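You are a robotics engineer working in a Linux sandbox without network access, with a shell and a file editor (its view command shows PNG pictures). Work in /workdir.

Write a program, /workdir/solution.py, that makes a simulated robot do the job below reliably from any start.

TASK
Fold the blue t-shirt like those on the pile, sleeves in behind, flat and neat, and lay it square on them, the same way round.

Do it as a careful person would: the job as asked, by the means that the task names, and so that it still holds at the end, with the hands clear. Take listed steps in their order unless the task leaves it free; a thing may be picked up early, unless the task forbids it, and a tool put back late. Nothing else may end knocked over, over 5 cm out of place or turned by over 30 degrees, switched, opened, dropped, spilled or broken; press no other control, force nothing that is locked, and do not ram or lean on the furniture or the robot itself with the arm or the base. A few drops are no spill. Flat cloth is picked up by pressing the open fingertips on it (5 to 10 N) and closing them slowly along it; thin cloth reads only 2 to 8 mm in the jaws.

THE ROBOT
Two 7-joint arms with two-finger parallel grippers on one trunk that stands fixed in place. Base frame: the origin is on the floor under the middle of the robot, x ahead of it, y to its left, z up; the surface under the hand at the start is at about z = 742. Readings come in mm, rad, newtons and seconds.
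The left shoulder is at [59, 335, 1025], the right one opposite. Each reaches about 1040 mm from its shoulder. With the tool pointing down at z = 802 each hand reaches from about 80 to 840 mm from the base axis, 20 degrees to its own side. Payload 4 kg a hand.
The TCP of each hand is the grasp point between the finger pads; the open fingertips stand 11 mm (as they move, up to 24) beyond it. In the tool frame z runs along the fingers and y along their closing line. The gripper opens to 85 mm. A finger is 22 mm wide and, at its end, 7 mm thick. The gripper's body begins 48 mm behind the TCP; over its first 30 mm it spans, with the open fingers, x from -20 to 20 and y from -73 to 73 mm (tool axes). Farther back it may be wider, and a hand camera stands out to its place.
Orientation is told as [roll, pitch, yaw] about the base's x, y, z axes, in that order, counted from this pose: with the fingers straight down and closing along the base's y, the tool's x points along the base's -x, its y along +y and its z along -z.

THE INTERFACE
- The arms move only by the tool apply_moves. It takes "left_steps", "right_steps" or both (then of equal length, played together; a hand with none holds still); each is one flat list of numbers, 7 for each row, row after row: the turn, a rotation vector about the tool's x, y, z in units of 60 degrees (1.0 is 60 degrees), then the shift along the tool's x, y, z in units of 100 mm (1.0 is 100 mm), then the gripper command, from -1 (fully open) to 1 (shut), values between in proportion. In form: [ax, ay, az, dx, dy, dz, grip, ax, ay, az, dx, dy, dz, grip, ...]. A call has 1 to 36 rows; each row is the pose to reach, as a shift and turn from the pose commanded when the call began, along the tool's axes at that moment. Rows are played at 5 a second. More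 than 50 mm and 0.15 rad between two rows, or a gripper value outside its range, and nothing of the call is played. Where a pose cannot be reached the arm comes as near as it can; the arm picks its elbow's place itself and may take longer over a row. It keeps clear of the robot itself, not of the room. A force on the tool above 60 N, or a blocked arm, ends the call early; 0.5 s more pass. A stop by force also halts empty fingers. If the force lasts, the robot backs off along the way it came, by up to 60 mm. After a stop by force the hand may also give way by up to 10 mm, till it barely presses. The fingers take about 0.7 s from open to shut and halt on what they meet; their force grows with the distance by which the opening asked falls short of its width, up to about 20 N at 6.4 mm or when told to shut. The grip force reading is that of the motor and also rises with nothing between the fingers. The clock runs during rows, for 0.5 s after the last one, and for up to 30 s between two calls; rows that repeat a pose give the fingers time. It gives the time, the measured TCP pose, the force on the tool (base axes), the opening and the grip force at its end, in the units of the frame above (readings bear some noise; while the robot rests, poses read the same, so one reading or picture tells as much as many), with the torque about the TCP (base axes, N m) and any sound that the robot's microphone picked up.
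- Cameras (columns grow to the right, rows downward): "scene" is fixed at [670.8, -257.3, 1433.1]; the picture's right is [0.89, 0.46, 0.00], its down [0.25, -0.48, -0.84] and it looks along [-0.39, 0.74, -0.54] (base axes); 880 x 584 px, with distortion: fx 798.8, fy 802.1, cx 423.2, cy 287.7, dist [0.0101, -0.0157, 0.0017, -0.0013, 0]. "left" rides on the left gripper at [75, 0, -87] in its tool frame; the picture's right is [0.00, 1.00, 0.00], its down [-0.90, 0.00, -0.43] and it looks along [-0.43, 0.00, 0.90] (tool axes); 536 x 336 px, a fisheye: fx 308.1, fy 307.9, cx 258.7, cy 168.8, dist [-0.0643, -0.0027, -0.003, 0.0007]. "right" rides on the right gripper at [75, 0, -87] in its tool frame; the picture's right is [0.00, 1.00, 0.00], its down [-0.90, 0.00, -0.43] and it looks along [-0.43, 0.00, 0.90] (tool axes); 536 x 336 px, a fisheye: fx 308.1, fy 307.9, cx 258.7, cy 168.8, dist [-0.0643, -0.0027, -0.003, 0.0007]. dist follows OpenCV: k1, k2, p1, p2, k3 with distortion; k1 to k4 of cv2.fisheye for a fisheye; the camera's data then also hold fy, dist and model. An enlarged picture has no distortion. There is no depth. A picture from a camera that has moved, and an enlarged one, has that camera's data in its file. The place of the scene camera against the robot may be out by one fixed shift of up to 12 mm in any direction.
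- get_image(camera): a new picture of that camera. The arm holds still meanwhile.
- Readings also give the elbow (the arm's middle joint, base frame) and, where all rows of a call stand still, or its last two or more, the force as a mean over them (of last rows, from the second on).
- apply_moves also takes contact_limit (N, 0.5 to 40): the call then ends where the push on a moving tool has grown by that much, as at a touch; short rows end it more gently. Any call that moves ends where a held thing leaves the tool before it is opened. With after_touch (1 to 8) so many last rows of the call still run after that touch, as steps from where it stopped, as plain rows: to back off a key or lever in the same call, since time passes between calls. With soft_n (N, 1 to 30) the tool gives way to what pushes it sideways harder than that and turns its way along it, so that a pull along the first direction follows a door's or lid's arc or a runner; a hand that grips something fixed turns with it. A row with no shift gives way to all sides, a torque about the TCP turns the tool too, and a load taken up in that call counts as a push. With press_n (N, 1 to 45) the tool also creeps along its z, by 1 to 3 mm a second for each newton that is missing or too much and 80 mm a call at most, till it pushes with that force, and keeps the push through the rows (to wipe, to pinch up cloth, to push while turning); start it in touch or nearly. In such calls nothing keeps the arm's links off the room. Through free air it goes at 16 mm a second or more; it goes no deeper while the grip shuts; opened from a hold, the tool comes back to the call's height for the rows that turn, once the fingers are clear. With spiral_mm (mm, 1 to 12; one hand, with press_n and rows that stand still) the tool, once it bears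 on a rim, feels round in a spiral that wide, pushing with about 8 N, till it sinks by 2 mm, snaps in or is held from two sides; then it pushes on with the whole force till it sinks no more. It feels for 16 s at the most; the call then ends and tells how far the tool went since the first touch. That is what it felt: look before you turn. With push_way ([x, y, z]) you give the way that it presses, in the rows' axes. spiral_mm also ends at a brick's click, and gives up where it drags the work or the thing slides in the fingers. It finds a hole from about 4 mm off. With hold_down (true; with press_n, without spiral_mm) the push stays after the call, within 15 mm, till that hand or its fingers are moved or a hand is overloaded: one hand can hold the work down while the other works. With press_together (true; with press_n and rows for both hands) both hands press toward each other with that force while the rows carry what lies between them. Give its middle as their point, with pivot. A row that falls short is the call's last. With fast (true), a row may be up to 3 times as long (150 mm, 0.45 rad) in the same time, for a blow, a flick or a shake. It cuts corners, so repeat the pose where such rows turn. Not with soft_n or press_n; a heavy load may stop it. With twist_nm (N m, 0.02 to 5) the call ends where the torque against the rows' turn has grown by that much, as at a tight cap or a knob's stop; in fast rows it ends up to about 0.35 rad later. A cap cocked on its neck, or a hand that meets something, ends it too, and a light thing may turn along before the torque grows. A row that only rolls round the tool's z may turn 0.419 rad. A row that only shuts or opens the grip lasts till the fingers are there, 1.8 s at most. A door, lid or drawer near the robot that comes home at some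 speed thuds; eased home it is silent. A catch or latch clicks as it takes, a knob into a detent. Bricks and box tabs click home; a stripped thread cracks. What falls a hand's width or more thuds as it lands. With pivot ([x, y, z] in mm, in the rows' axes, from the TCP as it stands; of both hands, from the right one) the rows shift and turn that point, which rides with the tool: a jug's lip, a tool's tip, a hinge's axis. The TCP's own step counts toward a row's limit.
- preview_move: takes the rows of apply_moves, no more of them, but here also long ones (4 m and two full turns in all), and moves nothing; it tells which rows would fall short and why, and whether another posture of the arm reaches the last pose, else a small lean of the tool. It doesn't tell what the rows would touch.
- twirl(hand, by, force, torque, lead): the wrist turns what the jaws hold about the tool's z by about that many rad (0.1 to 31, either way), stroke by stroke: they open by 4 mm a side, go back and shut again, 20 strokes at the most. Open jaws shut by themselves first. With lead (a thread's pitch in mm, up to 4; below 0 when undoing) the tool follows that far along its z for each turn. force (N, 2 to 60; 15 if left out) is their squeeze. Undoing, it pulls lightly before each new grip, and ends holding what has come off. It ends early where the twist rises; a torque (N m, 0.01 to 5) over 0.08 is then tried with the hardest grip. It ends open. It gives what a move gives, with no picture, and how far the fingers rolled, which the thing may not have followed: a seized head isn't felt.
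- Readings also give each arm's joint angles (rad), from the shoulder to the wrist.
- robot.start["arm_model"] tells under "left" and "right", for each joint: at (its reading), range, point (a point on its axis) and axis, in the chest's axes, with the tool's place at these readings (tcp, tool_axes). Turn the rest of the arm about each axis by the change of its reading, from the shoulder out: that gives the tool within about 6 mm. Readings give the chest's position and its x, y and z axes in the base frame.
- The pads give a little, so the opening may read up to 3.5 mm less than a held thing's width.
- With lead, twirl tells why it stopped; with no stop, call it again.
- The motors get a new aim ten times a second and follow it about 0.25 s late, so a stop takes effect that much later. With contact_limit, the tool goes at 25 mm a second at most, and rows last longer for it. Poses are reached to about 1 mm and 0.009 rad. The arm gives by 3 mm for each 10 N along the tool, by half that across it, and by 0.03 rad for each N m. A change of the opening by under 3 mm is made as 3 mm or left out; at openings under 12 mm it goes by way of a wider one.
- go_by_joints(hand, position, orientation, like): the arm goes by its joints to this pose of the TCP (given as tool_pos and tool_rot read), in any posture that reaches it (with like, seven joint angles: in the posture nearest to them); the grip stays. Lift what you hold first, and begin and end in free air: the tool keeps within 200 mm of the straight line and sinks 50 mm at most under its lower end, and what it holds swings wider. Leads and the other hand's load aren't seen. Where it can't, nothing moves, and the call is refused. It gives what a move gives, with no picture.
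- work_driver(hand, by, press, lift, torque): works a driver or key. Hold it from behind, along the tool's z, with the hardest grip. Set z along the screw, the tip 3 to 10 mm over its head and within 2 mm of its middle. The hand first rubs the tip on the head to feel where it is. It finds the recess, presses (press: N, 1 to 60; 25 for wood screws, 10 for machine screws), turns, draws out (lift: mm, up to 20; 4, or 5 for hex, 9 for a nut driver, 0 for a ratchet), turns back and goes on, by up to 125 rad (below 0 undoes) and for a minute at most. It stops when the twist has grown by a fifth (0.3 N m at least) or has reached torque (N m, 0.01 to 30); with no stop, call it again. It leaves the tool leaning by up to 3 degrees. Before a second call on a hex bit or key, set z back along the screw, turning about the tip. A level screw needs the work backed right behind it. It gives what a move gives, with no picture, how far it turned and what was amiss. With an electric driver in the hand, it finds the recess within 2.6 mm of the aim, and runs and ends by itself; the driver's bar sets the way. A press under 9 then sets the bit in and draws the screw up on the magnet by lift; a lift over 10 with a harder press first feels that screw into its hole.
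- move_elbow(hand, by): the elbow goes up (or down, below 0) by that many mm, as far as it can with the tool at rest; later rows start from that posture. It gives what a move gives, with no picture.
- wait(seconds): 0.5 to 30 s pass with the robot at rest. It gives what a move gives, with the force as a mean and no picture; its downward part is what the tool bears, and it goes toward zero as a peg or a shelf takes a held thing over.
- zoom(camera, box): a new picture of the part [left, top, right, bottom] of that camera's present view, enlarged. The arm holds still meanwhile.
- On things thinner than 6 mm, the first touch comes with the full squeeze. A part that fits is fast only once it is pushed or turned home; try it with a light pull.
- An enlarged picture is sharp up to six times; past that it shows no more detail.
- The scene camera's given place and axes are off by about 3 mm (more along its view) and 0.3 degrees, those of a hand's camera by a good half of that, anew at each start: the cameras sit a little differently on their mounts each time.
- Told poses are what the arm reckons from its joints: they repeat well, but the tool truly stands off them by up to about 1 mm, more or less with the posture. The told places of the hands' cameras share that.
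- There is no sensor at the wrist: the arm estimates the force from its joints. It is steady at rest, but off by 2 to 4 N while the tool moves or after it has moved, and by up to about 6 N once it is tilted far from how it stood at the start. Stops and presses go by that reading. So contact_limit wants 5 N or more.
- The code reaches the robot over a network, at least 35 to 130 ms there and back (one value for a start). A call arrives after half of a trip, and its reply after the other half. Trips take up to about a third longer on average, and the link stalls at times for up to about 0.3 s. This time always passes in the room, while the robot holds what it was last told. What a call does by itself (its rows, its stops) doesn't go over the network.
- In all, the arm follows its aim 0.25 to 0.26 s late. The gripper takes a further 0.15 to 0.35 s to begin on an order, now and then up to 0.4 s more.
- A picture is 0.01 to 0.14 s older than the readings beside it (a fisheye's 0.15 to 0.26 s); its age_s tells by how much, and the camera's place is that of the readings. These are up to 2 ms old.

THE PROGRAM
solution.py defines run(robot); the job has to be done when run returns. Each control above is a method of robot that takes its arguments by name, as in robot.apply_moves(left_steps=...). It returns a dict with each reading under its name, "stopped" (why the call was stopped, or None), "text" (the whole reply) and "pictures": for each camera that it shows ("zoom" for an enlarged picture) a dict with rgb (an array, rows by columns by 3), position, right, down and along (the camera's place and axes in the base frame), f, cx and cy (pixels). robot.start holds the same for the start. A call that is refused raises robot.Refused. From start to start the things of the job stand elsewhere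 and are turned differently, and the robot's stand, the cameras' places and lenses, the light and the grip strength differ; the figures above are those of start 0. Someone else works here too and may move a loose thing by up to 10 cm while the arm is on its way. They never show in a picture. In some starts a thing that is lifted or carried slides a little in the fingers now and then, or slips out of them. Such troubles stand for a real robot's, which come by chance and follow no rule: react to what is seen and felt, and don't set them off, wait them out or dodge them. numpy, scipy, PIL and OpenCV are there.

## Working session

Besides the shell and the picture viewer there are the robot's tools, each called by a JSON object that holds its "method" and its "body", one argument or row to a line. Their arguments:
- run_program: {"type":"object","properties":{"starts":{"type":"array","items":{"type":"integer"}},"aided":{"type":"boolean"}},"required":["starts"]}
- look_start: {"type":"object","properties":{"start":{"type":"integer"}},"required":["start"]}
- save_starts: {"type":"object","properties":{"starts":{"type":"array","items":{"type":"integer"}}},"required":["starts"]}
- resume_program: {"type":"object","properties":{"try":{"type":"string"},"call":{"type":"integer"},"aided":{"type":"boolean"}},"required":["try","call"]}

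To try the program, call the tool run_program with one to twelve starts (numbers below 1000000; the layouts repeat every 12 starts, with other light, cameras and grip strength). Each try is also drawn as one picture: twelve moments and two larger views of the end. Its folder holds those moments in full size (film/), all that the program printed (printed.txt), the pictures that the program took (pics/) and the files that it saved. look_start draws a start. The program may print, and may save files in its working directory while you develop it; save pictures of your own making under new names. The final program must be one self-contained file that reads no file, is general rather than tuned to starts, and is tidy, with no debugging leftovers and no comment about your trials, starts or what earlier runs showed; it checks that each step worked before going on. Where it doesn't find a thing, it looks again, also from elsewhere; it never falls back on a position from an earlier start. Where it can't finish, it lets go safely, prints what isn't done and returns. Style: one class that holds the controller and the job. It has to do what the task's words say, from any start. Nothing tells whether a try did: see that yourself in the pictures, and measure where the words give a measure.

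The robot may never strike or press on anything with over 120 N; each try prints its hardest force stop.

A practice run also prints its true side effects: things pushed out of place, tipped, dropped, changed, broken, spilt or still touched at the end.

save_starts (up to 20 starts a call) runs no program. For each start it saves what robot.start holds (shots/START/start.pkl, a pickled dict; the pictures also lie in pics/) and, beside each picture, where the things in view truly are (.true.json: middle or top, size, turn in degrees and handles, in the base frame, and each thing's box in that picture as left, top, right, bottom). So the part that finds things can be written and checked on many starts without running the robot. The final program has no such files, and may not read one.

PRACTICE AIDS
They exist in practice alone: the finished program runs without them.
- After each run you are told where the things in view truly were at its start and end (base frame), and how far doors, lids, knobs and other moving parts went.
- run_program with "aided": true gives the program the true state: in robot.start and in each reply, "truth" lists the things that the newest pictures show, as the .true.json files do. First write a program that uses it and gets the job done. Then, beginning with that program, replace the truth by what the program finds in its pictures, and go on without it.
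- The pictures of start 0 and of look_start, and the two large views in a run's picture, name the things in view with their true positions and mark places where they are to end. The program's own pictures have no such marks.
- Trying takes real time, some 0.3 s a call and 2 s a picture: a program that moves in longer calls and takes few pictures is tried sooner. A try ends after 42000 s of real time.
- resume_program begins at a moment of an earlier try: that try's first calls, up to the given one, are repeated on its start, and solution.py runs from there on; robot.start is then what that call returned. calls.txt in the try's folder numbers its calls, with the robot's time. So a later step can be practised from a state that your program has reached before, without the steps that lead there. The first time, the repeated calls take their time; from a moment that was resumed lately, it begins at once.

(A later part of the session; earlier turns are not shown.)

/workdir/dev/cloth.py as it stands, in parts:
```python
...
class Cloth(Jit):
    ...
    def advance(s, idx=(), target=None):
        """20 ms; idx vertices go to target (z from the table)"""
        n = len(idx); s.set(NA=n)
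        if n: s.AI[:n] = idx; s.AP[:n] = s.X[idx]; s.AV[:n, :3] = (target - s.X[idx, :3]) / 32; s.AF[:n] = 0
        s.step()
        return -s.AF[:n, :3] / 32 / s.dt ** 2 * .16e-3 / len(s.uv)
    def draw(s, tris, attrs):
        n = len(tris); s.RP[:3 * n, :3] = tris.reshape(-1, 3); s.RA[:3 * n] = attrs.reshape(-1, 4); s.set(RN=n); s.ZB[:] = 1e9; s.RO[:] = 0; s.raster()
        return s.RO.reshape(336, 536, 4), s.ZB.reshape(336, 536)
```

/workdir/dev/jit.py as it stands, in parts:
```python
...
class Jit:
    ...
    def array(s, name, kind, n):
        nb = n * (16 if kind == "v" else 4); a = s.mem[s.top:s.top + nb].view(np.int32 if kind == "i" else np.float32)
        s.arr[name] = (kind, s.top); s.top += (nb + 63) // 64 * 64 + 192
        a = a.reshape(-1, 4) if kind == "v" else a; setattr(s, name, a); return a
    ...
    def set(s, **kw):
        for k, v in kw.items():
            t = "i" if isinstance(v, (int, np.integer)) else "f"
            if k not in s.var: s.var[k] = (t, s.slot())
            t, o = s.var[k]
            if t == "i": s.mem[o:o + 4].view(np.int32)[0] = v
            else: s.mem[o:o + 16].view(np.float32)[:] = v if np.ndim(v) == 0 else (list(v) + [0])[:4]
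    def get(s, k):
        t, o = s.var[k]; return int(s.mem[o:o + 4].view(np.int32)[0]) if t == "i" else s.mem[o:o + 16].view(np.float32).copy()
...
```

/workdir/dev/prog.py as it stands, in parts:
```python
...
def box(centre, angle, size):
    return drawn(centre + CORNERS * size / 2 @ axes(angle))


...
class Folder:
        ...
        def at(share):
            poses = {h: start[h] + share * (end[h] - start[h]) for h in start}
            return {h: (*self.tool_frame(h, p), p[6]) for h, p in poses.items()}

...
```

View /workdir/v/s.png

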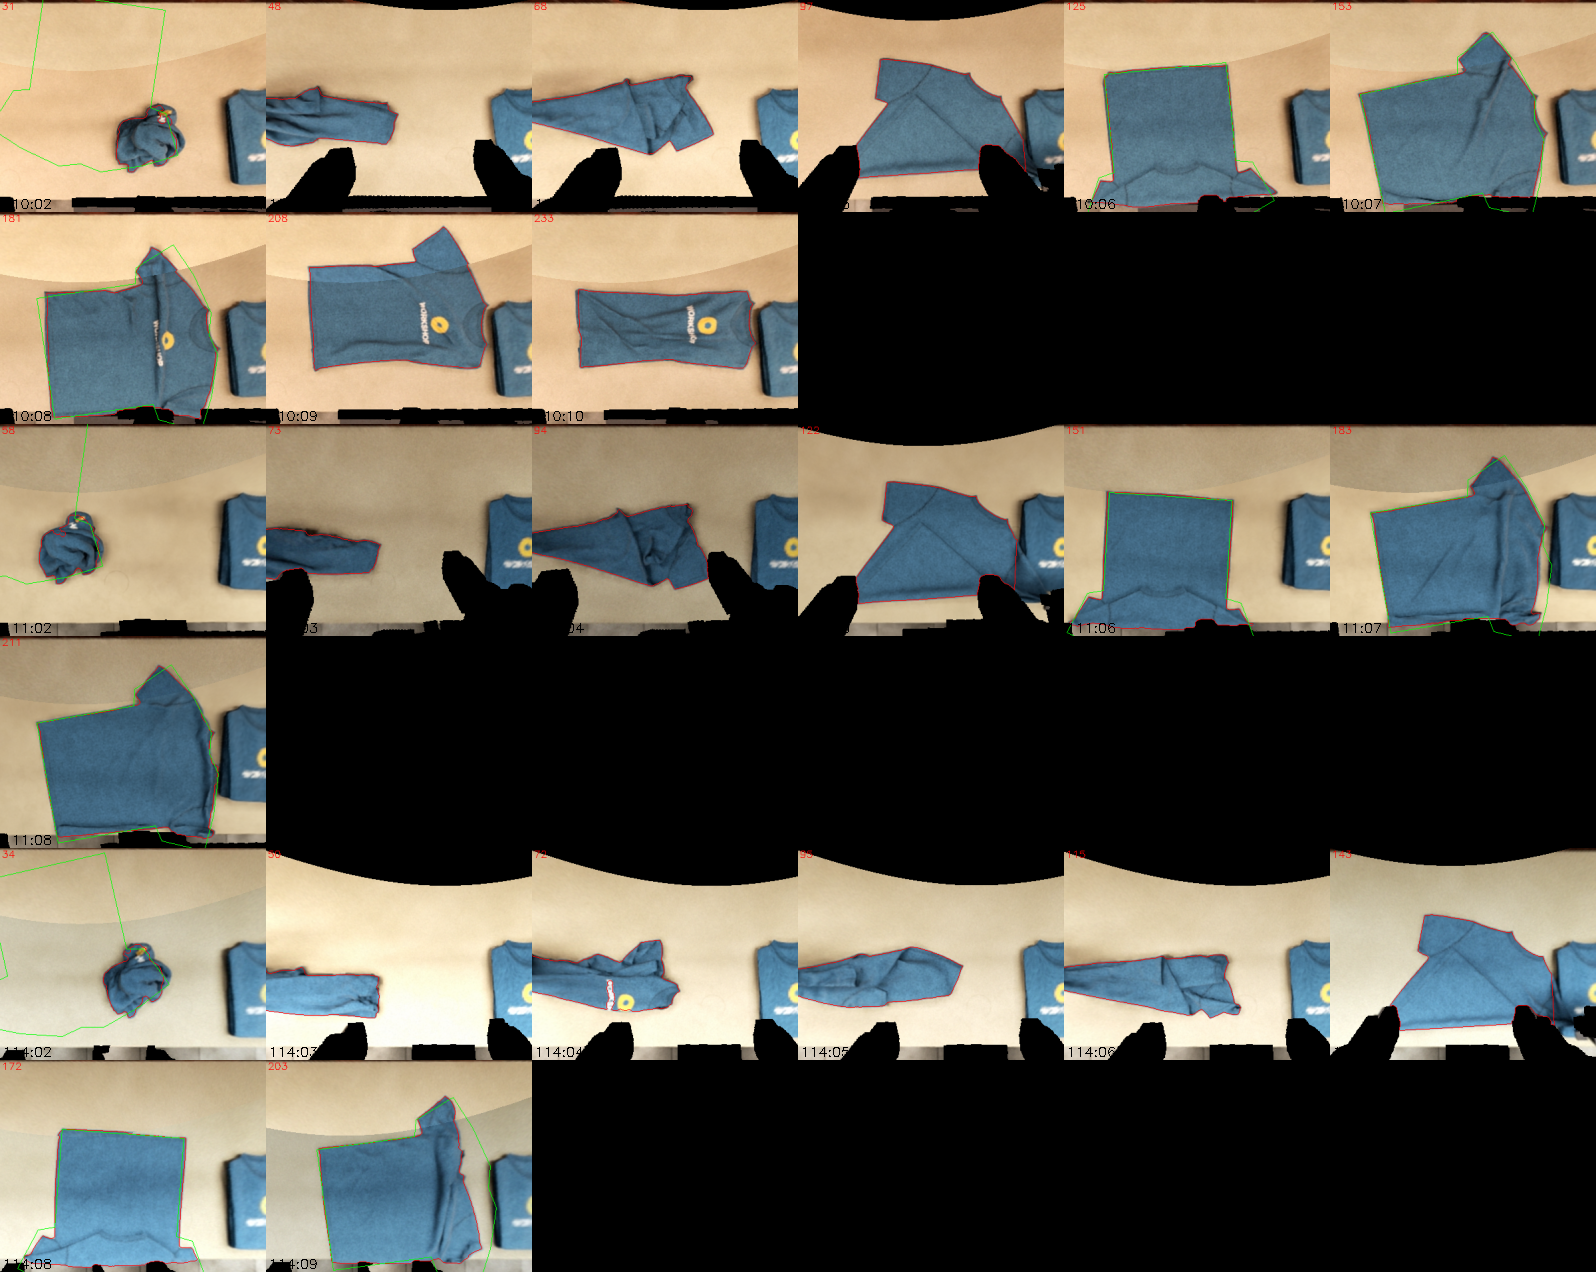

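View /workdir/runs/010_start110/film.png

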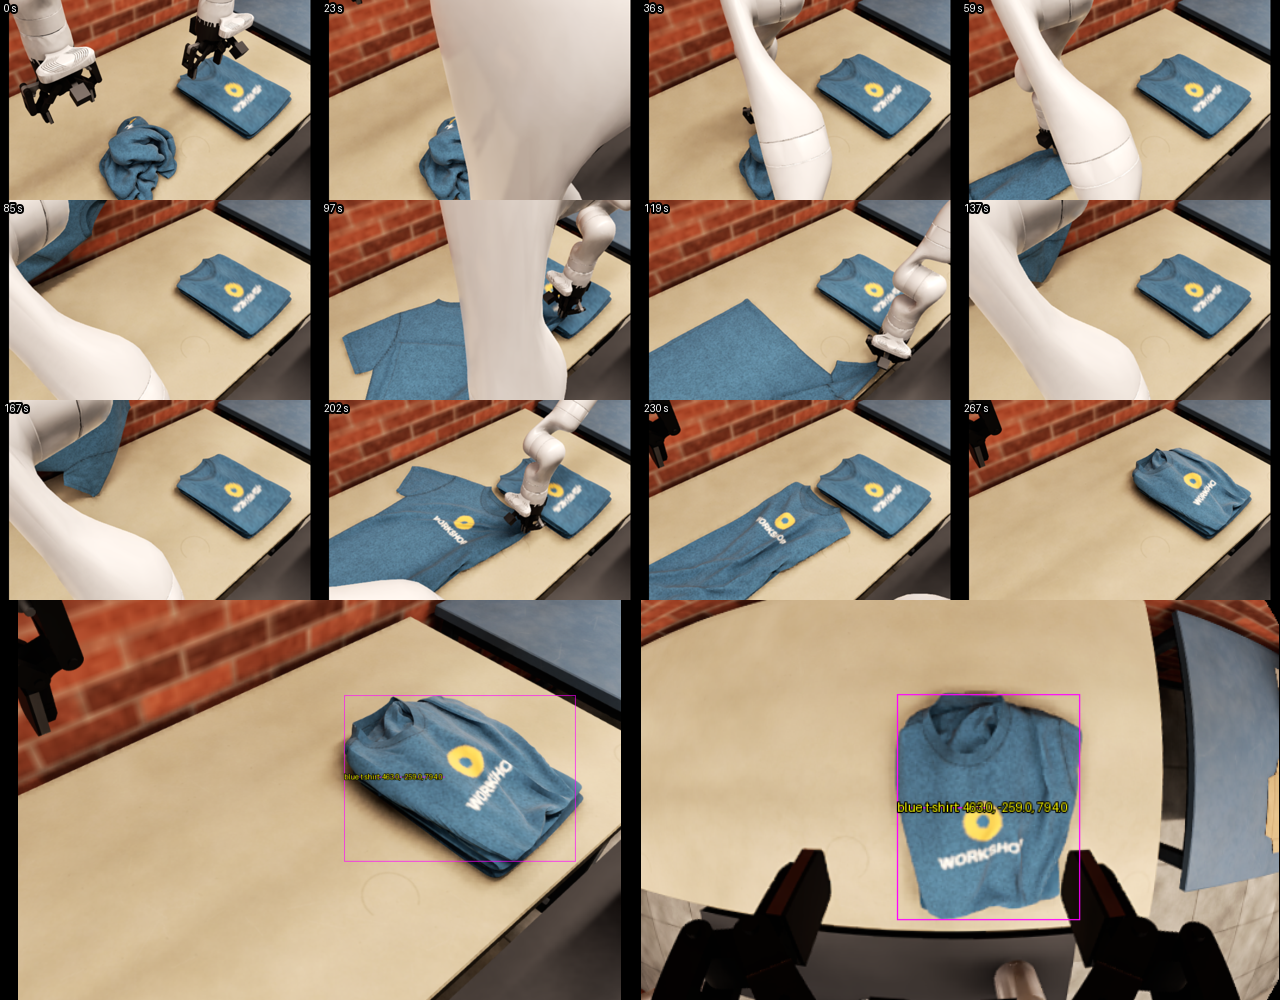

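```bash
cd /workdir; cat runs/010_start110/log.txt | cut -c1-200 | head -150; cat runs/010_start110/printed.txt | tail
```

```text
[82 t=18.3]   mv l[345, 190, 1290, 0, 14, 0, 85] F1,-1 w85.1 r[520, -190, 1290, 0, 29, 0, 85] F-1,1 w85.1  
[90 t=19.3]   truth {'centre': [411, 185, 783], 'own_corners': [[290, 262, 744], [416, 203, 743], [308, 132, 745], [363, 279, 743]], 'neck': [544, 141, 751]}
[93 t=19.3] pile [428, -236] 5.84 [350, 275] 777.0
[99 t=20.7]   mv r[470, -326, 1310, 0, 19, 0, 85] F0,-2 w85.1  
[106 t=21.7]   truth {'centre': [411, 185, 783], 'own_corners': [[290, 262, 744], [416, 203, 743], [308, 132, 745], [363, 279, 743]], 'neck': [544, 141, 751]}
[112 t=23.0]   mv l[447, 273, 1290, 0, 14, 0, 85] F0,0 w85.1 r[470, -146, 1310, 0, 19, 0, 85] F-2,0 w85.1  
[120 t=24.0]   truth {'centre': [411, 185, 783], 'own_corners': [[290, 262, 744], [416, 203, 743], [308, 132, 745], [363, 279, 743]], 'neck': [544, 141, 751]}
[120 t=24.0] pile [429, -247] 5.32 [350, 275] 777.0
[121 t=24.0] pile [427, -246] 5.71 [349, 267] 775.0
[132 t=26.6]   mv l[325, 190, 1290, 0, 14, 0, 85] F-0,-0 w85.1 r[520, -190, 1290, 0, 27, 0, 85] F-2,2 w85.1  
[140 t=27.7]   truth {'centre': [411, 185, 783], 'own_corners': [[290, 262, 744], [416, 203, 743], [308, 132, 745], [363, 279, 743]], 'neck': [544, 141, 751]}
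[144 t=27.7] see 1 area 39 ring False None
[144 t=27.7] plan 177.5 925.0 -645.0 852.5 248.97 [[427, -246], 5.71]
[158 t=30.1]   mv l[325, 438, 1290, 0, 14, 0, 85] F-0,-2 w85.1 r[520, 58, 1290, 0, 27, 0, 85] F1,1 w85.1  
[169 t=31.2]   truth {'centre': [411, 185, 783], 'own_corners': [[290, 262, 744], [416, 203, 743], [308, 132, 745], [363, 279, 743]], 'neck': [544, 141, 751]}
[172 t=31.2] see 2 area 38 ring False None
[173 t=31.2] fit [931, 352] 171.54 0.11
[173 t=31.2] > shake_out mask
[173 t=31.2] > pinch {'l': [526, 152, 742, -35, 0, 0]}
[368 t=35.5]   mv l[526, 152, 741, -35, 0, 0, 40] F-2,16 w42.6 r[447, -267, 1290, 0, 14, 0, 85] F0,1 w85.1  
[394 t=36.3]   mv l[526, 152, 744, -35, 0, 0, 40] F-2,12 w41.4  
[474 t=38.6]   mv l[526, 152, 754, -35, 0, 0, 0] F-1,3 w4.6  
[474 t=38.6] > trail left
[699 t=46.5]   mv l[518, 773, 872, -35, 0, 0, 0] F-1,1 w4.6 r[458, 73, 1290, 0, 14, 0, 85] F-0,1 w85.1  
[740 t=47.6]   truth {'centre': [486, 577, 772], 'own_corners': [[524, 285, 747], [495, 251, 747], [560, 553, 743], [394, 569, 747]], 'neck': [510, 788, 806]}
[740 t=47.6] see 3 area 94 ring False None
[800 t=49.6]   mv l[518, 773, 942, -35, 0, 0, 50] F-1,1 w50.5  
[800 t=49.6] > pinch {'l': [496, 264, 742, -73, 0, 0]}
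[838 t=52.6]   mv l[496, 264, 741, -73, 0, 0, 40] F-1,7 w40.7 r[447, -155, 1290, 0, 14, 0, 85] F-1,1 w85.1  
[1052 t=59.4]   mv l[496, 264, 751, -73, 0, 0, 0] F-1,-1 w2.3  
[1052 t=59.4] > trail left
[1291 t=67.2]   mv l[518, 773, 872, -73, 0, 0, 0] F-1,-1 w2.3 r[458, 73, 1290, 0, 14, 0, 85] F-2,1 w85.1  
[1332 t=68.2]   truth {'centre': [508, 386, 759], 'own_corners': [[639, 379, 749], [525, 765, 885], [525, 286, 771], [452, 66, 743]], 'neck': [622, 153, 774]}
[1332 t=68.2] see 4 area 134 ring False None
[1332 t=68.2] > pinch {'r': [434, 77, 742, 70, 0, 0]}
[1424 t=71.3]   mv r[434, 77, 741, 70, 0, 0, 40] F-1,5 w40.7  
[1704 t=78.5]   mv r[434, 77, 751, 70, 0, 0, 0] F-1,-1 w3.4  
[1704 t=78.5] > hang 600
[1817 t=81.5]   mv l[790, 605, 1342, -66, 0, 0, 0] F0,-3 w2.3 r[790, -107, 1342, 77, 0, 0, 0] F1,-0 w3.4  
[1860 t=83.1]   mv l[790, 616, 1342, -66, 0, 0, 0] F-1,-1 w2.3 r[790, -118, 1342, 77, 0, 0, 0] F1,0 w3.4  
[1900 t=84.7]   mv l[790, 627, 1342, -66, 0, 0, 0] F-0,-2 w2.3 r[790, -129, 1342, 77, 0, 0, 0] F2,0 w3.4  
[1923 t=85.5]   mv l[790, 638, 1342, -66, 0, 0, 0] F-2,-1 w2.3 r[790, -140, 1342, 77, 0, 0, 0] F2,-0 w3.4  
[1945 t=86.3]   mv l[790, 648, 1342, -66, 0, 0, 0] F-2,-3 w2.3 r[790, -151, 1342, 77, 0, 0, 0] F3,-0 w3.4  
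[1945 t=86.3] > lay_out 800 500 300
[2090 t=91.6]   mv l[300, 648, 802, -66, 0, 0, 0] F-3,-0 w2.3 r[300, -151, 802, 77, 0, 0, 0] F2,1 w3.0  
[2213 t=95.9]   mv l[520, 278, 1290, 0, 16, 0, 85] F0,-1 w85.1  
[2248 t=97.0]   truth {'centre': [431, 234, 749], 'own_corners': [[584, 300, 751], [293, 622, 753], [718, 406, 746], [301, -153, 800]], 'neck': [603, 44, 744]}
[2248 t=97.0] see 5 area 194 ring False None
[2248 t=97.0] > pinch {'l': [699, 401, 742, 2, 0, 0]}
[2355 t=99.9]   mv l[699, 401, 741, 2, 0, 0, 40] F-0,4 w40.3  
[2602 t=107.1]   mv l[699, 401, 751, 2, 0, 0, 0] F-1,0 w4.6  
[2602 t=107.1] > hang 720
[2725 t=111.1]   mv l[790, 590, 1462, 38, 0, 0, 0] F-1,-3 w4.6 r[790, -93, 1462, 113, 0, 0, 0] F-1,-1 w3.0  
[2750 t=112.1]   mv l[790, 601, 1462, 38, 0, 0, 0] F-1,-2 w4.6 r[790, -104, 1462, 113, 0, 0, 0] F1,1 w3.0  
[2771 t=112.8]   mv l[790, 612, 1462, 38, 0, 0, 0] F-3,-3 w4.6 r[790, -115, 1462, 113, 0, 0, 0] F2,1 w3.0  
[2813 t=114.4]   mv l[790, 623, 1462, 38, 0, 0, 0] F-4,-4 w3.4 r[790, -126, 1462, 113, 0, 0, 0] F4,3 w3.0  
[2813 t=114.4] > lay_out 741.68 560.0 200
[2966 t=119.2]   mv l[200, 695, 752, 38, 0, 0, 0] F-3,1 w3.4 r[199, -46, 752, 113, 0, 0, 0] F2,0 w3.0  
[3108 t=124.2]   mv l[325, 438, 1290, 0, 14, 0, 85] F-1,-2 w85.1 r[520, 58, 1290, 0, 27, 0, 85] F-0,2 w85.1  
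[3109 t=124.2]   mv l[325, 438, 1290, 0, 14, 0, 85] F-1,-2 w85.1 r[520, 58, 1290, 0, 27, 0, 85] F-0,2 w85.1  
[3138 t=125.3]   truth {'centre': [347, 325, 745], 'own_corners': [[693, 122, 744], [645, 569, 744], [163, 656, 720], [213, -46, 748]], 'neck': [302, 315, 748]}
[3141 t=125.3] see 6 area 251 ring False None
[3141 t=125.3] fit [677, 365] -174.15 0.81
[3141 t=125.3] > pinch {'l': [677, 145, 742, -37, 0, 0], 'r': [213, -37, 742, 52, 0, 0]}
[3244 t=129.4]   mv l[677, 145, 741, -37, 0, 0, 40] F-0,5 w40.3 r[213, -37, 741, 52, 0, 0, 40] F-2,7 w39.9  
[3365 t=133.0]   mv l[677, 145, 751, -37, 0, 0, 0] F-2,-0 w4.2 r[213, -37, 751, 52, 0, 0, 0] F1,1 w4.6  
[3365 t=133.0] > hang 720
[3517 t=137.5]   mv l[788, 498, 1462, 30, 0, 0, 0] F1,-2 w4.2 r[788, 0, 1462, 120, 0, 0, 0] F2,0 w4.6  
[3554 t=139.0]   mv l[788, 509, 1462, 30, 0, 0, 0] F1,-2 w4.2 r[788, -11, 1462, 120, 0, 0, 0] F1,0 w4.6  
[3573 t=139.8]   mv l[788, 520, 1462, 30, 0, 0, 0] F-1,-1 w4.2 r[788, -22, 1462, 120, 0, 0, 0] F2,0 w4.6  
[3592 t=140.5]   mv l[788, 531, 1462, 30, 0, 0, 0] F-3,-1 w4.2 r[788, -33, 1462, 120, 0, 0, 0] F1,0 w4.6  
[3614 t=141.4]   mv l[788, 542, 1462, 30, 0, 0, 0] F-5,-2 w4.2 r[788, -44, 1462, 120, 0, 0, 0] F4,0 w4.6  
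[3614 t=141.4] > lay_out 576.38 690.0 200
[3797 t=146.8]   mv l[200, 537, 752, 30, 0, 0, 0] F-3,0 w4.2 r[199, -39, 752, 120, 0, 0, 0] F2,1 w4.6  
[3883 t=151.5]   mv l[325, 438, 1290, 0, 14, 0, 85] F-0,-0 w84.7 r[520, 58, 1290, 0, 27, 0, 85] F1,0 w85.1  
[3883 t=151.5]   mv l[325, 438, 1290, 0, 14, 0, 85] F-0,-0 w84.7 r[520, 58, 1290, 0, 27, 0, 85] F1,0 w85.1  
[3887 t=152.6]   truth {'centre': [430, 238, 746], 'own_corners': [[219, 534, 751], [576, 631, 747], [805, 136, 749], [233, -14, 758]], 'neck': [503, -45, 744]}
[3889 t=152.6] see 7 area 306 ring False None
[3889 t=152.6] fit [355, 584] -78.08 0.92
[3889 t=152.6] > pinch {'l': [573, 623, 742, 62, 0, 0], 'r': [797, 156, 748, 16, 34, 10]}
[3915 t=156.1]   mv l[573, 623, 741, 62, 0, 0, 40] F-0,2 w40.3 r[797, 156, 747, 16, 34, 10, 40] F1,4 w39.9  
[3936 t=156.8]   mv l[573, 623, 739, 62, 0, 0, 40] F-0,4 w40.3 r[797, 156, 746, 16, 34, 10, 40] F1,5 w39.9  
[4114 t=163.0]   mv l[573, 623, 749, 62, 0, 0, 0] F-1,-1 w3.4 r[797, 156, 756, 16, 34, 10, 0] F-0,-1 w4.2  
[4114 t=163.0] > hang 720
[4213 t=166.7]   mv l[790, 507, 1462, 36, 0, 0, 0] F-0,-2 w3.0 r[790, -9, 1462, -8, 0, 0, 0] F1,1 w4.2  
[4229 t=167.5]   mv l[790, 518, 1462, 36, 0, 0, 0] F-2,-2 w3.0 r[790, -20, 1462, -8, 0, 0, 0] F0,-0 w4.2  
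[4245 t=168.2]   mv l[790, 529, 1462, 36, 0, 0, 0] F-2,-1 w3.0 r[790, -31, 1462, -8, 0, 0, 0] F-0,0 w4.2  
[4261 t=169.0]   mv l[790, 540, 1462, 36, 0, 0, 0] F-3,-2 w3.0 r[790, -42, 1462, -8, 0, 0, 0] F2,1 w4.2  
[4286 t=170.3]   mv l[790, 551, 1462, 36, 0, 0, 0] F-6,-2 w3.4 r[790, -53, 1462, -8, 0, 0, 0] F5,2 w3.4  
[4286 t=170.3] > lay_out 592.0 690.0 200
[4412 t=175.7]   mv l[200, 545, 752, 36, 0, 0, 0] F-5,2 w3.0 r[199, -46, 752, -8, 0, 0, 0] F3,1 w3.4  
[4507 t=179.8]   mv l[325, 438, 1290, 0, 14, 0, 85] F1,-1 w85.1 r[520, 58, 1290, 0, 27, 0, 85] F0,2 w84.7  
[4507 t=179.8]   mv l[325, 438, 1290, 0, 14, 0, 85] F1,-1 w85.1 r[520, 58, 1290, 0, 27, 0, 85] F0,2 w84.7  
[4530 t=180.8]   truth {'centre': [435, 222, 747], 'own_corners': [[625, 573, 744], [170, 547, 745], [173, -20, 747], [786, 153, 744]], 'neck': [490, -52, 744]}
[4533 t=180.8] see 8 area 299 ring True [[452, 117], -84.17]
[4533 t=180.8] fit [381, 572] -81.57 0.89
[4533 t=180.8] part [249, 547, -86] 3.0 [329, -46] 150.5
[4533 t=180.8] > tuck_near_side {'l': [249, 547, 742, 93, 0, 0], 'r': [329, -46, 742, 95, 0, 0]}
[4533 t=180.8] > pinch {'l': [249, 547, 742, 93, 0, 0], 'r': [329, -46, 742, 95, 0, 0]}
[4617 t=184.8]   mv l[249, 547, 741, 93, 0, 0, 32] F0,4 w32.3 r[329, -46, 741, 95, 0, 0, 32] F-3,7 w32.7  
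[4819 t=191.0]   mv l[249, 547, 751, 93, 0, 0, 0] F0,-1 w4.6 r[329, -46, 751, 95, 0, 0, 0] F-0,-0 w2.3  
[4819 t=191.0] > hang 540
[4970 t=195.4]   mv l[790, 549, 1282, 86, 0, 0, 0] F-1,-3 w4.2 r[790, -51, 1282, 88, 0, 0, 0] F-1,0 w2.3  
[5014 t=196.9]   mv l[790, 553, 1282, 86, 0, 0, 0] F0,-3 w4.2 r[790, -56, 1282, 88, 0, 0, 0] F1,-0 w2.3  
[5014 t=196.9] > lay_out 610.0 500 355
[5154 t=202.3]   mv l[355, 563, 752, 86, 0, 0, 0] F0,1 w2.3 r[355, -46, 752, 88, 0, 0, 0] F-1,2 w2.3  
[5211 t=206.5]   mv l[325, 438, 1290, 0, 14, 0, 85] F-0,-1 w85.1 r[520, 58, 1290, 0, 27, 0, 85] F-0,-0 w85.1  
[5211 t=206.5] > tuck_far_side
[5217 t=207.6]   truth {'centre': [542, 216, 747], 'own_corners': [[719, 585, 744], [396, 565, 744], [497, 16, 754], [864, 57, 751]], 'neck': [514, -81, 744]}
[5219 t=207.6] see 9 area 257 ring True [[511, 93], -85.47]
[5219 t=207.6] > pinch {'l': [644, 568, 742, 88, 0, 0], 'r': [632, -48, 742, 88, 0, 0]}
[5246 t=211.3]   mv l[644, 568, 741, 88, 0, 0, 32] F-1,4 w31.9 r[632, -48, 741, 88, 0, 0, 32] F-2,6 w31.9  
[5447 t=217.6]   mv l[644, 568, 751, 88, 0, 0, 0] F0,-0 w2.3 r[632, -48, 751, 88, 0, 0, 0] F1,-1 w4.2  
[5585 t=221.8]   mv l[636, 570, 756, 88, 0, 0, 0] F-1,0 w2.3 r[624, -50, 756, 88, 0, 0, 0] F0,0 w4.2  
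[5657 t=226.6]   mv l[325, 438, 1290, 0, 14, 0, 85] F-0,-1 w85.1 r[520, 58, 1290, 0, 27, 0, 85] F-0,1 w85.1  
[5657 t=226.6] > lay_on_pile
[5665 t=228.7]   mv r[470, -246, 1310, 0, 19, 0, 85] F-2,0 w85.1  
[5671 t=229.8]   truth {'centre': [484, 212, 751], 'own_corners': [[545, 575, 744], [400, 564, 744], [516, 16, 746], [480, 45, 747]], 'neck': [518, -87, 744]}
[5672 t=229.8] pile [427, -251] 5.5 [349, 267] 775.0
[5672 t=229.8] > push_pile [427, -246] 5.71
[5680 t=232.3]   mv l[325, 438, 1290, 0, 14, 0, 85] F-0,-2 w85.1 r[520, 58, 1290, 0, 27, 0, 85] F0,0 w85.1  
[5685 t=233.3]   truth {'centre': [484, 212, 751], 'own_corners': [[545, 575, 744], [400, 564, 744], [516, 16, 746], [480, 45, 747]], 'neck': [518, -87, 744]}
[5687 t=233.3] see 10 area 172 ring True [[506, 90], -87.11]
[5687 t=233.3] > pinch {'l': [569, 268, 745, 0, -3, 0], 'r': [432, 269, 749, 0, 23, 0]}
[5715 t=236.5]   mv l[569, 268, 745, 0, -3, 0, 36] F-2,1 w36.5 r[432, 269, 748, 0, 23, 0, 36] F-2,3 w36.5  
[5740 t=237.2]   mv l[569, 268, 742, 0, -3, 0, 36] F-1,3 w36.5 r[432, 269, 747, 0, 23, 0, 36] F-3,4 w36.9  
[5762 t=238.0]   mv l[569, 268, 741, 0, -3, 0, 36] F-1,5 w36.5  
[5994 t=245.0]   mv l[569, 268, 751, 0, -3, 0, 0] F-2,-0 w5.7 r[432, 269, 757, 0, 23, 0, 0] F-0,0 w2.3  
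[6170 t=251.5]   mv l[622, -162, 1164, 95, 1, -15, 0] F0,-1 w3.4 r[635, -301, 1164, 95, -1, 15, 0] F-0,0 w2.3  
[6268 t=255.1]   mv l[254, -197, 793, 95, 1, -15, 0] F-1,2 w3.4 r[268, -336, 793, 95, -1, 15, 0] F-0,0 w2.3  
[6334 t=260.7]   mv l[325, 438, 1290, 0, 14, 0, 85] F-0,-1 w85.1 r[520, 58, 1290, 0, 27, 0, 85] F-2,-0 w85.1  
[6340 t=263.1]   mv r[470, -311, 1310, 0, 19, 0, 85] F0,-0 w85.1  
[6343 t=264.1]   truth {'centre': [463, -259, 794], 'own_corners': [[521, -130, 783], [523, -388, 773], [597, -368, 766], [524, -212, 827]], 'neck': [643, -200, 795]}
[6347 t=266.0]   mv r[470, -191, 1310, 0, 19, 0, 85] F-2,-0 w85.1  
[6351 t=267.0]   truth {'centre': [463, -259, 794], 'own_corners': [[521, -130, 783], [523, -388, 773], [597, -368, 766], [524, -212, 827]], 'neck': [643, -200, 795]}
[6351 t=267.0] inspect [[432, -251], -3.95, [410, 327]] [[417, -241], 13.6]
[6351 t=267.0] > push_pile [427, -246] 5.71
```

```bash
cd /workdir; cat dev/rig.py; cat dev/t1.py dev/tc.py | head -50; ls -lt dev v /tmp/*.py 2>/dev/null | head -70
```

```text
TABLE = 742.0
SIDE = {"left": 1, "right": -1}
def unit(v):
    v = np.asarray(v, float); return v / (np.linalg.norm(v) + 1e-9)
def ext(w): return 11 + np.sqrt(57.15 ** 2 - (w / 2 - 5) ** 2) - 43.4
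def wrap(a): return (a + 180) % 360 - 180
def azim(h, p): return np.degrees(np.arctan2(p[1] - SIDE[h] * 330, p[0] - 60))
def arm_ok(h, p, z, slack=0):
    w = np.asarray(p) - 334 * z - [60, SIDE[h] * 330, 1025]
    d = np.linalg.norm(w)
    if not 290 < d < 715 + slack: return False
    r = np.hypot(w[0], w[1]); a = np.arctan2(w[2], r) - np.arccos((d * d + 314.3 ** 2 - 420.8 ** 2) / (2 * d * 314.3))
    f = np.array([w[0] / r * np.cos(a), w[1] / r * np.cos(a), np.sin(a)])
    return np.arccos(np.clip(f @ z, -1, 1)) < 1.85
def aim(h, p, yaw=None, tilt=0):
    az = azim(h, p); yaw = az if yaw is None else yaw
    ax = np.array([np.sin(np.radians(az)), -np.cos(np.radians(az)), 0])
    for t in sorted(np.arange(-40, 110, 2.0), key=lambda t: abs(t - tilt)):
        R = Rot.from_rotvec(ax * np.radians(t)).as_matrix() @ ori(yaw + 180)
        if arm_ok(h, p, R[:, 2]): return R
    print("unreachable", h, p)
    return Rot.from_rotvec(ax * np.radians(tilt)).as_matrix() @ ori(yaw + 180)
def aim_flat(h, p, yaw, tilt=0):
    if abs(wrap(yaw - azim(h, p))) > 90: yaw += 180
    for t in sorted(np.arange(-40, 62, 2.0), key=lambda t: abs(t - tilt)):
        R = ori(yaw + 180, t)
        if arm_ok(h, p, R[:, 2]): return R
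class Rig(Base):
    """positions are of the closed fingertips"""
    def __init__(s, robot):
        super().__init__(robot); s.cmd = {}; s.w = {h: (1 - s.grip[h]) * 42.5 for h in HANDS}
        for h in HANDS: s.sync(h)
    def sync(s, h): s.cmd[h] = (s.pos(h), s.rot(h))
    def tip(s, h): return s.cmd[h][0] + 24.5 * s.cmd[h][1][:, 2]
    def jumpt(s, h, p, R):
        p = np.array(p) - 24.5 * R[:, 2]; s.jump(h, p, R); s.cmd[h] = (p, R)
    def go(s, *legs, speed=400.0, **kw):
        """each leg: dict hand->(tip,R,width), optional n, speed, ease"""
        hs = [h for h in HANDS if any(h in l for l in legs)]
        cur = {h: (s.tip(h), s.cmd[h][1], s.w[h]) for h in hs}
        rows = {h: [] for h in hs}
        for l in legs:
            nxt = {}; T = 0
            for h in hs:
                w = list(l.get(h, ())) + [None] * 3
                nxt[h] = tuple(cur[h][i] if w[i] is None else np.array(w[i], float) for i in range(3))
                T = max(T, np.linalg.norm(nxt[h][0] - cur[h][0]) / l.get("speed", speed), Rot.from_matrix(cur[h][1].T @ nxt[h][1]).magnitude() / 1.1)
            k = max(l.get("n", 1), int(np.ceil(T * 5 - 0.1)))
            for h in hs:
                a, b = cur[h], nxt[h]; rv = Rot.from_matrix(a[1].T @ b[1]).as_rotvec()
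                for j in range(1, k + 1):
                    t = j / k
                    if l.get("ease"): t = t * t * (3 - 2 * t)
                    R = a[1] @ Rot.from_rotvec(rv * t).as_matrix()
                    rows[h].append((a[0] + t * (b[0] - a[0]) - 24.5 * R[:, 2], R, float(a[2] + t * (b[2] - a[2]))))
            cur = nxt
        n = len(rows[hs[0]]); t0 = s.last["time"]
        for i in range(0, n, 36):
            args = dict(kw)
            for h in hs:
                p0, R0 = s.cmd[h]; flat = []; pp, Rp = p0, R0
                for p, R, w in rows[h][i:i + 36]:
                    flat += [*(Rot.from_matrix(R0.T @ R).as_rotvec() / np.radians(60)), *(R0.T @ (p - p0) / 100), np.clip(1 - w / 42.5, -1, 1)]
                    if np.linalg.norm(p - pp) > 49 or Rot.from_matrix(Rp.T @ R).magnitude() > 0.145: args["fast"] = True
                    pp, Rp = p, R
                s.cmd[h] = (p, R); s.w[h] = w
                args[h + "_steps"] = [float(x) for x in flat]
            s.last = s.robot.apply_moves(**args)
            if s.last["stopped"] or s.short():
                for h in hs: s.sync(h)
                break
        s.log(f"go n={n} dt={s.last['time']-t0:.1f} err", *(np.round(s.pos(h) - s.cmd[h][0], 1) for h in hs))
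    def pinch(s, pts, width=45, press=2.0, over=80, rows=1):
        """pts: hand -> (xy, yaw of tool x)"""
        L = [{}, {"speed": 250}, {"n": 2}]; P = {}
        for h, (xy, yaw) in pts.items():
            p = np.array([xy[0], xy[1], TABLE + 1.5 - press]); R = aim_flat(h, p + [0, 0, 30], yaw)
            p[2] += 11 * np.hypot(*R[:2, 2]); P[h] = (p, R)
            q = p + (24.5 - ext(width)) * R[:, 2]
            L[0][h] = (q + [0, 0, over], R, width); L[1][h] = (q + [0, 0, 10],); L[2][h] = (q,)
        s.go(*L)
        L = []
        for i, w in enumerate(np.linspace(width, 0, rows + 1)[1:]):
            L.append({h: (p + (24.5 - ext(min(width, w + 15))) * R[:, 2], R, w) for h, (p, R) in P.items()})
        s.go(*L)
    def shirt(s, *cams):
        for cam in (*cams, "scene", "left", "right"):
            s.pic(cam)
            t = [t for t in s.truth if t["name"] == "blue t-shirt"]
            if t: print("   truth", t[0]["own_corners"], t[0]["neck"], t[0]["lies_open"], t[0]["top_z"]); return t[0]
    def look_pose(s, h, xy, z=1300):
        return (np.array([xy[0], xy[1], z]), ori(180, 25))
import sys,pickle; sys.path.insert(0,'dev')
from cam import *
ims=[]
for i in range(12):
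    out=None
    for j in (i,i+12):
        if j>=20: continue
        d=pickle.load(open(f'shots/{j}/start.pkl','rb'))
        for c in ('right','left','scene'):
            t=top(d['pictures'][c],res=5)
            if out is None: out=t
            else:
                m=(out.max(2)<45); out[m]=t[m]
    for sg in (1,-1):
        for r in (730,940): cv2.circle(out,((1400-sg*335)//5,(1200-60)//5),r//5,(255,0,0) if sg>0 else (0,160,0),1)
    for x in range(0,1200,200): cv2.line(out,(0,(1200-x)//5),(8,(1200-x)//5),(255,255,255))
    cv2.putText(out,str(i),(15,25),0,1,(255,255,0),2); ims.append(out)
cv2.imwrite('v/s.png',np.vstack([np.hstack(ims[i:i+3]) for i in range(0,12,3)])[:,:,::-1])
import sys,time; sys.path.insert(0,'/workdir/dev')
from cloth import *
def view(c,side=False):
    X=c.X[:,:3].astype(float); T=c.tri; n=np.cross(X[T[:,1]]-X[T[:,0]],X[T[:,2]]-X[T[:,0]]); vn=np.zeros_like(X)
    for k in range(3): np.add.at(vn,T[:,k],n)
    vn/=np.linalg.norm(vn,axis=1)[:,None]+1e-9
    p=np.c_[268-X[:,1]/2.6,330-X[:,2]/2.6,X[:,0]] if side else np.c_[268-X[:,1]/2.6,168-(X[:,0]-550)/2.6,-X[:,2]]
    l=np.array([-.8,.4,.45]) if side else np.array([-.4,.4,.82]); A=np.zeros((len(T),3,4)); A[...,0]=(.3+.7*abs(vn@l))[T]; A[...,1]=((n[:,0]<0) if side else (n[:,2]>0))[:,None]
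    o,z=c.draw(p[T],A); im=np.where((z<1e8)[...,None],o[...,:1]*np.where(o[...,1:2]>.5,[230,140,70],[200,170,60]),[150,175,195]); return im.astype(np.uint8)
if __name__=="__main__":
  rows=[]
  for kw in (dict(KB=3000.,KD=6.),dict(KB=12000.),dict(KB=40000.)):
    c=Cloth(**kw); print(len(c.uv)); c.X[:,0]=c.uv[:,1]+250; c.X[:,1]=c.uv[:,0]; c.X[:,2]=2
    def mv(idx,to,T):
        a=c.X[idx,:3].copy(); n=int(T*50)
        for i in range(n): f=c.advance(idx,a+(np.array(to)-a)*min(1,(i+1)/(n-15)))
        return f
    t=time.time(); ims=[]; k=c.key
    print(mv([k[0]],[[500,0,850]],4),c.X[:,2].min()); ims.append(view(c,1))
    mv([k[0]],[[500,50,100]],3); mv([],np.zeros((0,3)),1); ims.append(view(c)); print(c.X[:,2].max(),c.get("NP"))
    print(mv([k[0],k[2]],[[800,385,520],[800,-385,520]],4)); ims.append(view(c,1))
    mv([k[0],k[2]],[[300,385,10],[300,-385,10]],2.5); mv([],np.zeros((0,3)),1); ims.append(view(c)); print(time.time()-t,'for 15.5 s',abs(c.V).max())
    rows.append(np.hstack([i[:,68:468] for i in ims]))
  cv2.imwrite('/workdir/v/a.png',np.vstack(rows))
-rw-r--r-- 1 agent agent   576 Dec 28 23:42 /tmp/a.py
-rw-r--r-- 1 agent agent 52100 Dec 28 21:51 /tmp/prog4145.py
-rw-r--r-- 1 agent agent   149 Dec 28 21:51 /tmp/e.py
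-rw-r--r-- 1 agent agent 51554 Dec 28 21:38 /tmp/prog3830.py
-rw-r--r-- 1 agent agent 50672 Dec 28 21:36 /tmp/prog3780.py
-rw-r--r-- 1 agent agent   693 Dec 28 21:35 /tmp/t.py
-rw-r--r-- 1 agent agent 48890 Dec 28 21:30 /tmp/prog3651.py
-rw-r--r-- 1 agent agent 48080 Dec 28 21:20 /tmp/prog3410.py
-rw-r--r-- 1 agent agent 46615 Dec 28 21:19 /tmp/prog3378.py
-rw-r--r-- 1 agent agent 46615 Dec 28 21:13 /tmp/prog3291.py
-rw-r--r-- 1 agent agent 43225 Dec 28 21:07 /tmp/prog3136.py
-rw-r--r-- 1 agent agent 43225 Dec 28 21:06 /tmp/prog3073.py
-rw-r--r-- 1 agent agent 42975 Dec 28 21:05 /tmp/prog3011.py
-rw-r--r-- 1 agent agent 42975 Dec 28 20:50 /tmp/prog2839.py
-rw-r--r-- 1 agent agent 42971 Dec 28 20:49 /tmp/prog2735.py
-rw-r--r-- 1 agent agent 37636 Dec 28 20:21 /tmp/prog2568.py
-rw-r--r-- 1 agent agent 37636 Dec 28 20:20 /tmp/prog2386.py
-rw-r--r-- 1 agent agent 37636 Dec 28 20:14 /tmp/prog2303.py
-rw-r--r-- 1 agent agent 37368 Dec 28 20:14 /tmp/prog2269.py
-rw-r--r-- 1 agent agent 37368 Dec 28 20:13 /tmp/prog2242.py
-rw-r--r-- 1 agent agent 37368 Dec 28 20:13 /tmp/prog2229.py
-rw-r--r-- 1 agent agent 37368 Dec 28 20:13 /tmp/prog2216.py
-rw-r--r-- 1 agent agent 37368 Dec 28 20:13 /tmp/prog2202.py
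-rw-r--r-- 1 agent agent 37368 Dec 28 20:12 /tmp/prog2189.py
-rw-r--r-- 1 agent agent 37368 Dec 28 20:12 /tmp/prog2175.py
-rw-r--r-- 1 agent agent 37305 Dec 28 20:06 /tmp/prog2133.py
-rw-r--r-- 1 agent agent 37266 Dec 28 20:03 /tmp/prog1951.py
-rw-r--r-- 1 agent agent 37162 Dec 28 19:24 /tmp/prog1781.py

dev:
total 356
-rw-r--r-- 1 agent agent 47995 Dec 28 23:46 core_v2.py
-rw-r--r-- 1 agent agent   706 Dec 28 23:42 tt.py
-rw-r--r-- 1 agent agent 52100 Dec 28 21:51 prog.py
-rw-r--r-- 1 agent agent 47995 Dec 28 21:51 core.py
-rw-r--r-- 1 agent agent  4105 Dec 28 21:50 hooks.py
-rw-r--r-- 1 agent agent   355 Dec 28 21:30 ed.py
-rw-r--r-- 1 agent agent   245 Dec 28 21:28 real.py
-rw-r--r-- 1 agent agent  1646 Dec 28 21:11 tv2.py
-rw-r--r-- 1 agent agent 34688 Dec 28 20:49 core_v1.py
-rw-r--r-- 1 agent agent  1091 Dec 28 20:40 tops.py
-rw-r--r-- 1 agent agent 20829 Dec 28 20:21 sim.py
-rw-r--r-- 1 agent agent  9825 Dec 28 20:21 cloth.py
-rw-r--r-- 1 agent agent  1430 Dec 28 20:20 tv.py
-rw-r--r-- 1 agent agent   498 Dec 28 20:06 strip.py
-rw-r--r-- 1 agent agent  1671 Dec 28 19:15 tc.py
-rw-r--r-- 1 agent agent  8335 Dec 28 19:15 jit.py
-rw-r--r-- 1 agent agent 18334 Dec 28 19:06 sol_e3.py
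-rw-r--r-- 1 agent agent   397 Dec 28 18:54 lg.py
-rw-r--r-- 1 agent agent  7205 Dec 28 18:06 e3.py
-rw-r--r-- 1 agent agent  2718 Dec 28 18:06 mock.py
-rw-r--r-- 1 agent agent  5073 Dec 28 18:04 rig.py
-rw-r--r-- 1 agent agent  4658 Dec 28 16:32 e2.py
-rw-r--r-- 1 agent agent   785 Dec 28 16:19 t1.py
-rw-r--r-- 1 agent agent  1397 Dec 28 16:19 cam.py
-rw-r--r-- 1 agent agent   679 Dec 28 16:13 sheet.py
-rw-r--r-- 1 agent agent   892 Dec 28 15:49 e1.py
-rw-r--r-- 1 agent agent  4633 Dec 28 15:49 base.py
-rw-r--r-- 1 agent agent   502 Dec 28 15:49 k1.py
-rw-r--r-- 1 agent agent  1423 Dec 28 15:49 kin.py

v:
total 20460
-rw-r--r-- 1 agent agent 1764415 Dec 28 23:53 s.png
-rw-r--r-- 1 agent agent 2395512 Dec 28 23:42 a.png
-rw-r--r-- 1 agent agent 1324122 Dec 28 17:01 s1.png
-rw-r--r-- 1 agent agent 3131166 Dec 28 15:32 m16.png
-rw-r--r-- 1 agent agent 3116451 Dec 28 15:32 m12.png
-rw-r--r-- 1 agent agent 3064822 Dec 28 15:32 m8.png
-rw-r--r-- 1 agent agent 3041762 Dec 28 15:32 m4.png
```

```bash
cd /workdir; cat > dev/lab.py <<'EOF'
"""cloth-only experiments with ideal hands"""
import sys,time; sys.path.insert(0,'/workdir/dev')
from cloth import *
class Lab:
    def __init__(s,**kw):
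        s.c=c=Cloth(**{"KD":8.,**kw}); c.set(TLO=[-3e3,-3e3,0],THI=[3e3,3e3,0],DRAG=.8); s.h={}; s.ims=[]; s.ctr=np.array([0.,0]); s.box=None
    def pile(s,x,y,a):
        a=np.radians(a); s.c.set(BC=[x,y,0.],BU=[np.cos(a),np.sin(a),0],BV=[-np.sin(a),np.cos(a),0],BL=178.,BWD=140.,BD=[0.,0,0]); s.box=(np.array([x,y]),np.array([[np.cos(a),np.sin(a)],[-np.sin(a),np.cos(a)]]))
    def grab(s,k,xy,ang,gap=32,z=0):
        X=s.c.X[:,:3]; u=np.array([np.cos(np.radians(ang)),np.sin(np.radians(ang)),0]); v=np.array([-u[1],u[0],0]); p=np.array([*xy,z+1.]); D=X-p
        i=np.flatnonzero((abs(D@u)<14)&(abs(D@v)<gap/2+4)&(D[:,2]<40)); assert len(i),"empty"
        a,b=D[i]@u,D[i]@v; M=np.outer(a,u)+np.outer(b*5/gap,v); M[:,2]=np.maximum(D[i,2],2)+(abs(b).max()-abs(b))*.85
        s.h[k]=[i,D[i].copy(),p,M,0.]
    def go(s,T,turn=0,**to):
        n=max(1,int(T*50)); a={k:h[2].copy() for k,h in s.h.items()}; r0={k:h[4] for k,h in s.h.items()}; O={k:h[1].copy() for k,h in s.h.items()}
        if not hasattr(s,'f'): s.f={}
        for j in range(n):
            t=(j+1)/n; idx=[]; tg=[]
            for k,h in s.h.items():
                if k in to: h[2]=a[k]+(np.array(to[k],float)-a[k])*t
                s.f[k]=s.f.get(k,a[k])+.2*(h[2]-s.f.get(k,a[k]))
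                h[1]=O[k]+(h[3]-O[k])*t; h[4]=r0[k]+np.radians(turn)*t; c_,s_=np.cos(h[4]),np.sin(h[4])
                idx+=list(h[0]); tg+=list(s.f[k]+h[1]@np.array([[c_,s_,0],[-s_,c_,0],[0,0,1]]))
            s.c.advance(idx,np.array(tg).reshape(-1,3))
    def free(s):
        s.go(.4); s.h={}; s.f={}; s.c.set(DRAG=120.); s.go(.4); s.c.set(DRAG=.8); s.go(.6)
    def snap(s,side=None,label=""):
        c=s.c; X=c.X[:,:3].astype(float); T=c.tri; n=np.cross(X[T[:,1]]-X[T[:,0]],X[T[:,2]]-X[T[:,0]]); vn=np.zeros_like(X)
        for k in range(3): np.add.at(vn,T[:,k],n)
        vn/=np.linalg.norm(vn,axis=1)[:,None]+1e-9; K=3.
        f=(lambda X:np.c_[168-(X[:,1]-s.ctr[1])/K,168-(X[:,0]-s.ctr[0])/K,-X[:,2]]) if side is None else (lambda X:np.c_[168+(X[:,1-side]-s.ctr[1-side])/K,300-X[:,2]/K,-X[:,side]])
        ax=2 if side is None else side; l=np.array([-.4,.4,.82]); l=np.roll(l,ax-2)
        A=np.zeros((len(T),3,4)); A[...,0]=(.3+.7*abs(vn@l))[T]; A[...,1]=(n[:,ax]>0)[:,None]
        o,z=c.draw(f(X)[T],A); im=np.where((z<1e8)[...,None],o[...,:1]*np.where(o[...,1:2]>.5,[230,140,70],[120,200,120]),[215,215,215]).astype(np.uint8)[:,:336].copy()
        if s.box is not None and side is None:
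            P=s.box[0]+np.array([(1,1),(1,-1),(-1,-1),(-1,1)])*[181,139]@s.box[1]; cv2.polylines(im,[f(np.c_[P,np.zeros(4)])[:,:2].astype(np.int32)],True,(0,0,255))
        cv2.putText(im,label,(3,14),0,.45,(0,0,0)); s.ims.append(im)
    def score(s):
        X=s.c.X[:,:3]; L=(X[:,:2]-s.box[0])@s.box[1].T; lo,hi=L.min(0),L.max(0)
        return f"{np.round([-181-lo[0],hi[0]-181,-139-lo[1],hi[1]-139]).astype(int).tolist()} h{X[:,2].max()-40:.0f}"
def sheet(rows,W=1700):
    n=max(len(r) for r in rows); im=np.vstack([np.hstack(r+[r[0]*0]*(n-len(r))) for r in rows]); k=min(1,W/im.shape[1])
    cv2.imwrite('/workdir/v/a.png',cv2.resize(im,None,fx=k,fy=k,interpolation=cv2.INTER_AREA))
def strip(s):
    """face down along y, collar +y, hem at y=0; flaps on top"""
    c=s.c; c.X[:,0]=c.uv[:,0]*-1; c.X[:,1]=c.uv[:,1]; c.X[:,2]=2; c.V[:]=0; s.go(.2)
    for sg in (-1,1):
        s.grab("a",(sg*220,10),45*sg+90); s.grab("b",(sg*345,530),0); s.go(.5)
        for t in np.linspace(0,np.pi,9)[1:]:
            s.go(.3,a=(sg*(135+85*np.cos(t)*1.0),10,8+70*np.sin(t)),b=(sg*(135+210*np.cos(t)),530,8+170*np.sin(t)))
        s.free()
EOF
cat > dev/x1.py <<'EOF'
from lab import *
from multiprocessing import Pool
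def one(KB):
    s=Lab(KB=KB); s.ctr=np.array([0.,320]); strip(s); s.snap(label=f"KB{KB}"); X0=s.c.X.copy()
    # S-lay: pick shoulders, hang, lay
    top=s.c.X[abs(abs(s.c.X[:,0])-115)<10,1].max()-10
    s.grab("a",(-115,top),90); s.grab("b",(115,top),90); s.go(.5)
    s.go(3.5,a=(-119,100,720),b=(119,100,720)); s.go(1.5); s.snap(1,"hang"); s.snap(0,"hang")
    s.pile(0,0,-90); s.ctr=np.array([0.,0]); L=top
    # pile collar toward -y; hem comes down at y=181-(650-362), lays toward +y
    y0=181-(L-362+38); s.go(1,a=(-119,y0,720),b=(119,y0,720)); s.go(1.5); s.go(.7,a=(-119,y0,40+L),b=(119,y0,40+L))
    s.go(2,a=(-119,175,40+335),b=(119,175,40+335)); s.go(.5); s.snap(None,"half"); s.snap(0)
    for t in np.linspace(0,np.pi/2,7)[1:]:
        s.go(.4,a=(-119,175-325*np.sin(t)**1.5,55+320*np.cos(t)**1.5),b=(119,175-325*np.sin(t)**1.5,55+320*np.cos(t)**1.5))
    s.free(); s.snap(None,s.score()); return s.ims
if __name__=="__main__":
    t=time.time(); sheet(Pool(2).map(one,[1000.,2000.,4000.,7000.])); print(time.time()-t)
EOF
cd dev; OMP_NUM_THREADS=1 python3 x1.py
```

```text
multiprocessing.pool.RemoteTraceback: 
"""
Traceback (most recent call last):
  File "/workdir/dev/x1.py", line 7, in one
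    s.grab("a",(-115,top),90); s.grab("b",(115,top),90); s.go(.5)
    ~~~~~~^^^^^^^^^^^^^^^^^^^
  File "/workdir/dev/lab.py", line 11, in grab
    i=np.flatnonzero((abs(D@u)<14)&(abs(D@v)<gap/2+4)&(D[:,2]<40)); assert len(i),"empty"
                                                                           ~~~^^^
AssertionError: empty
"""

The above exception was the direct cause of the following exception:

Traceback (most recent call last):
  File "/workdir/dev/x1.py", line 17, in <module>
    t=time.time(); sheet(Pool(2).map(one,[1000.,2000.,4000.,7000.])); print(time.time()-t)
                         ~~~~~~~~~~~^^^^^^^^^^^^^^^^^^^^^^^^^^^^^^^
AssertionError: empty
```

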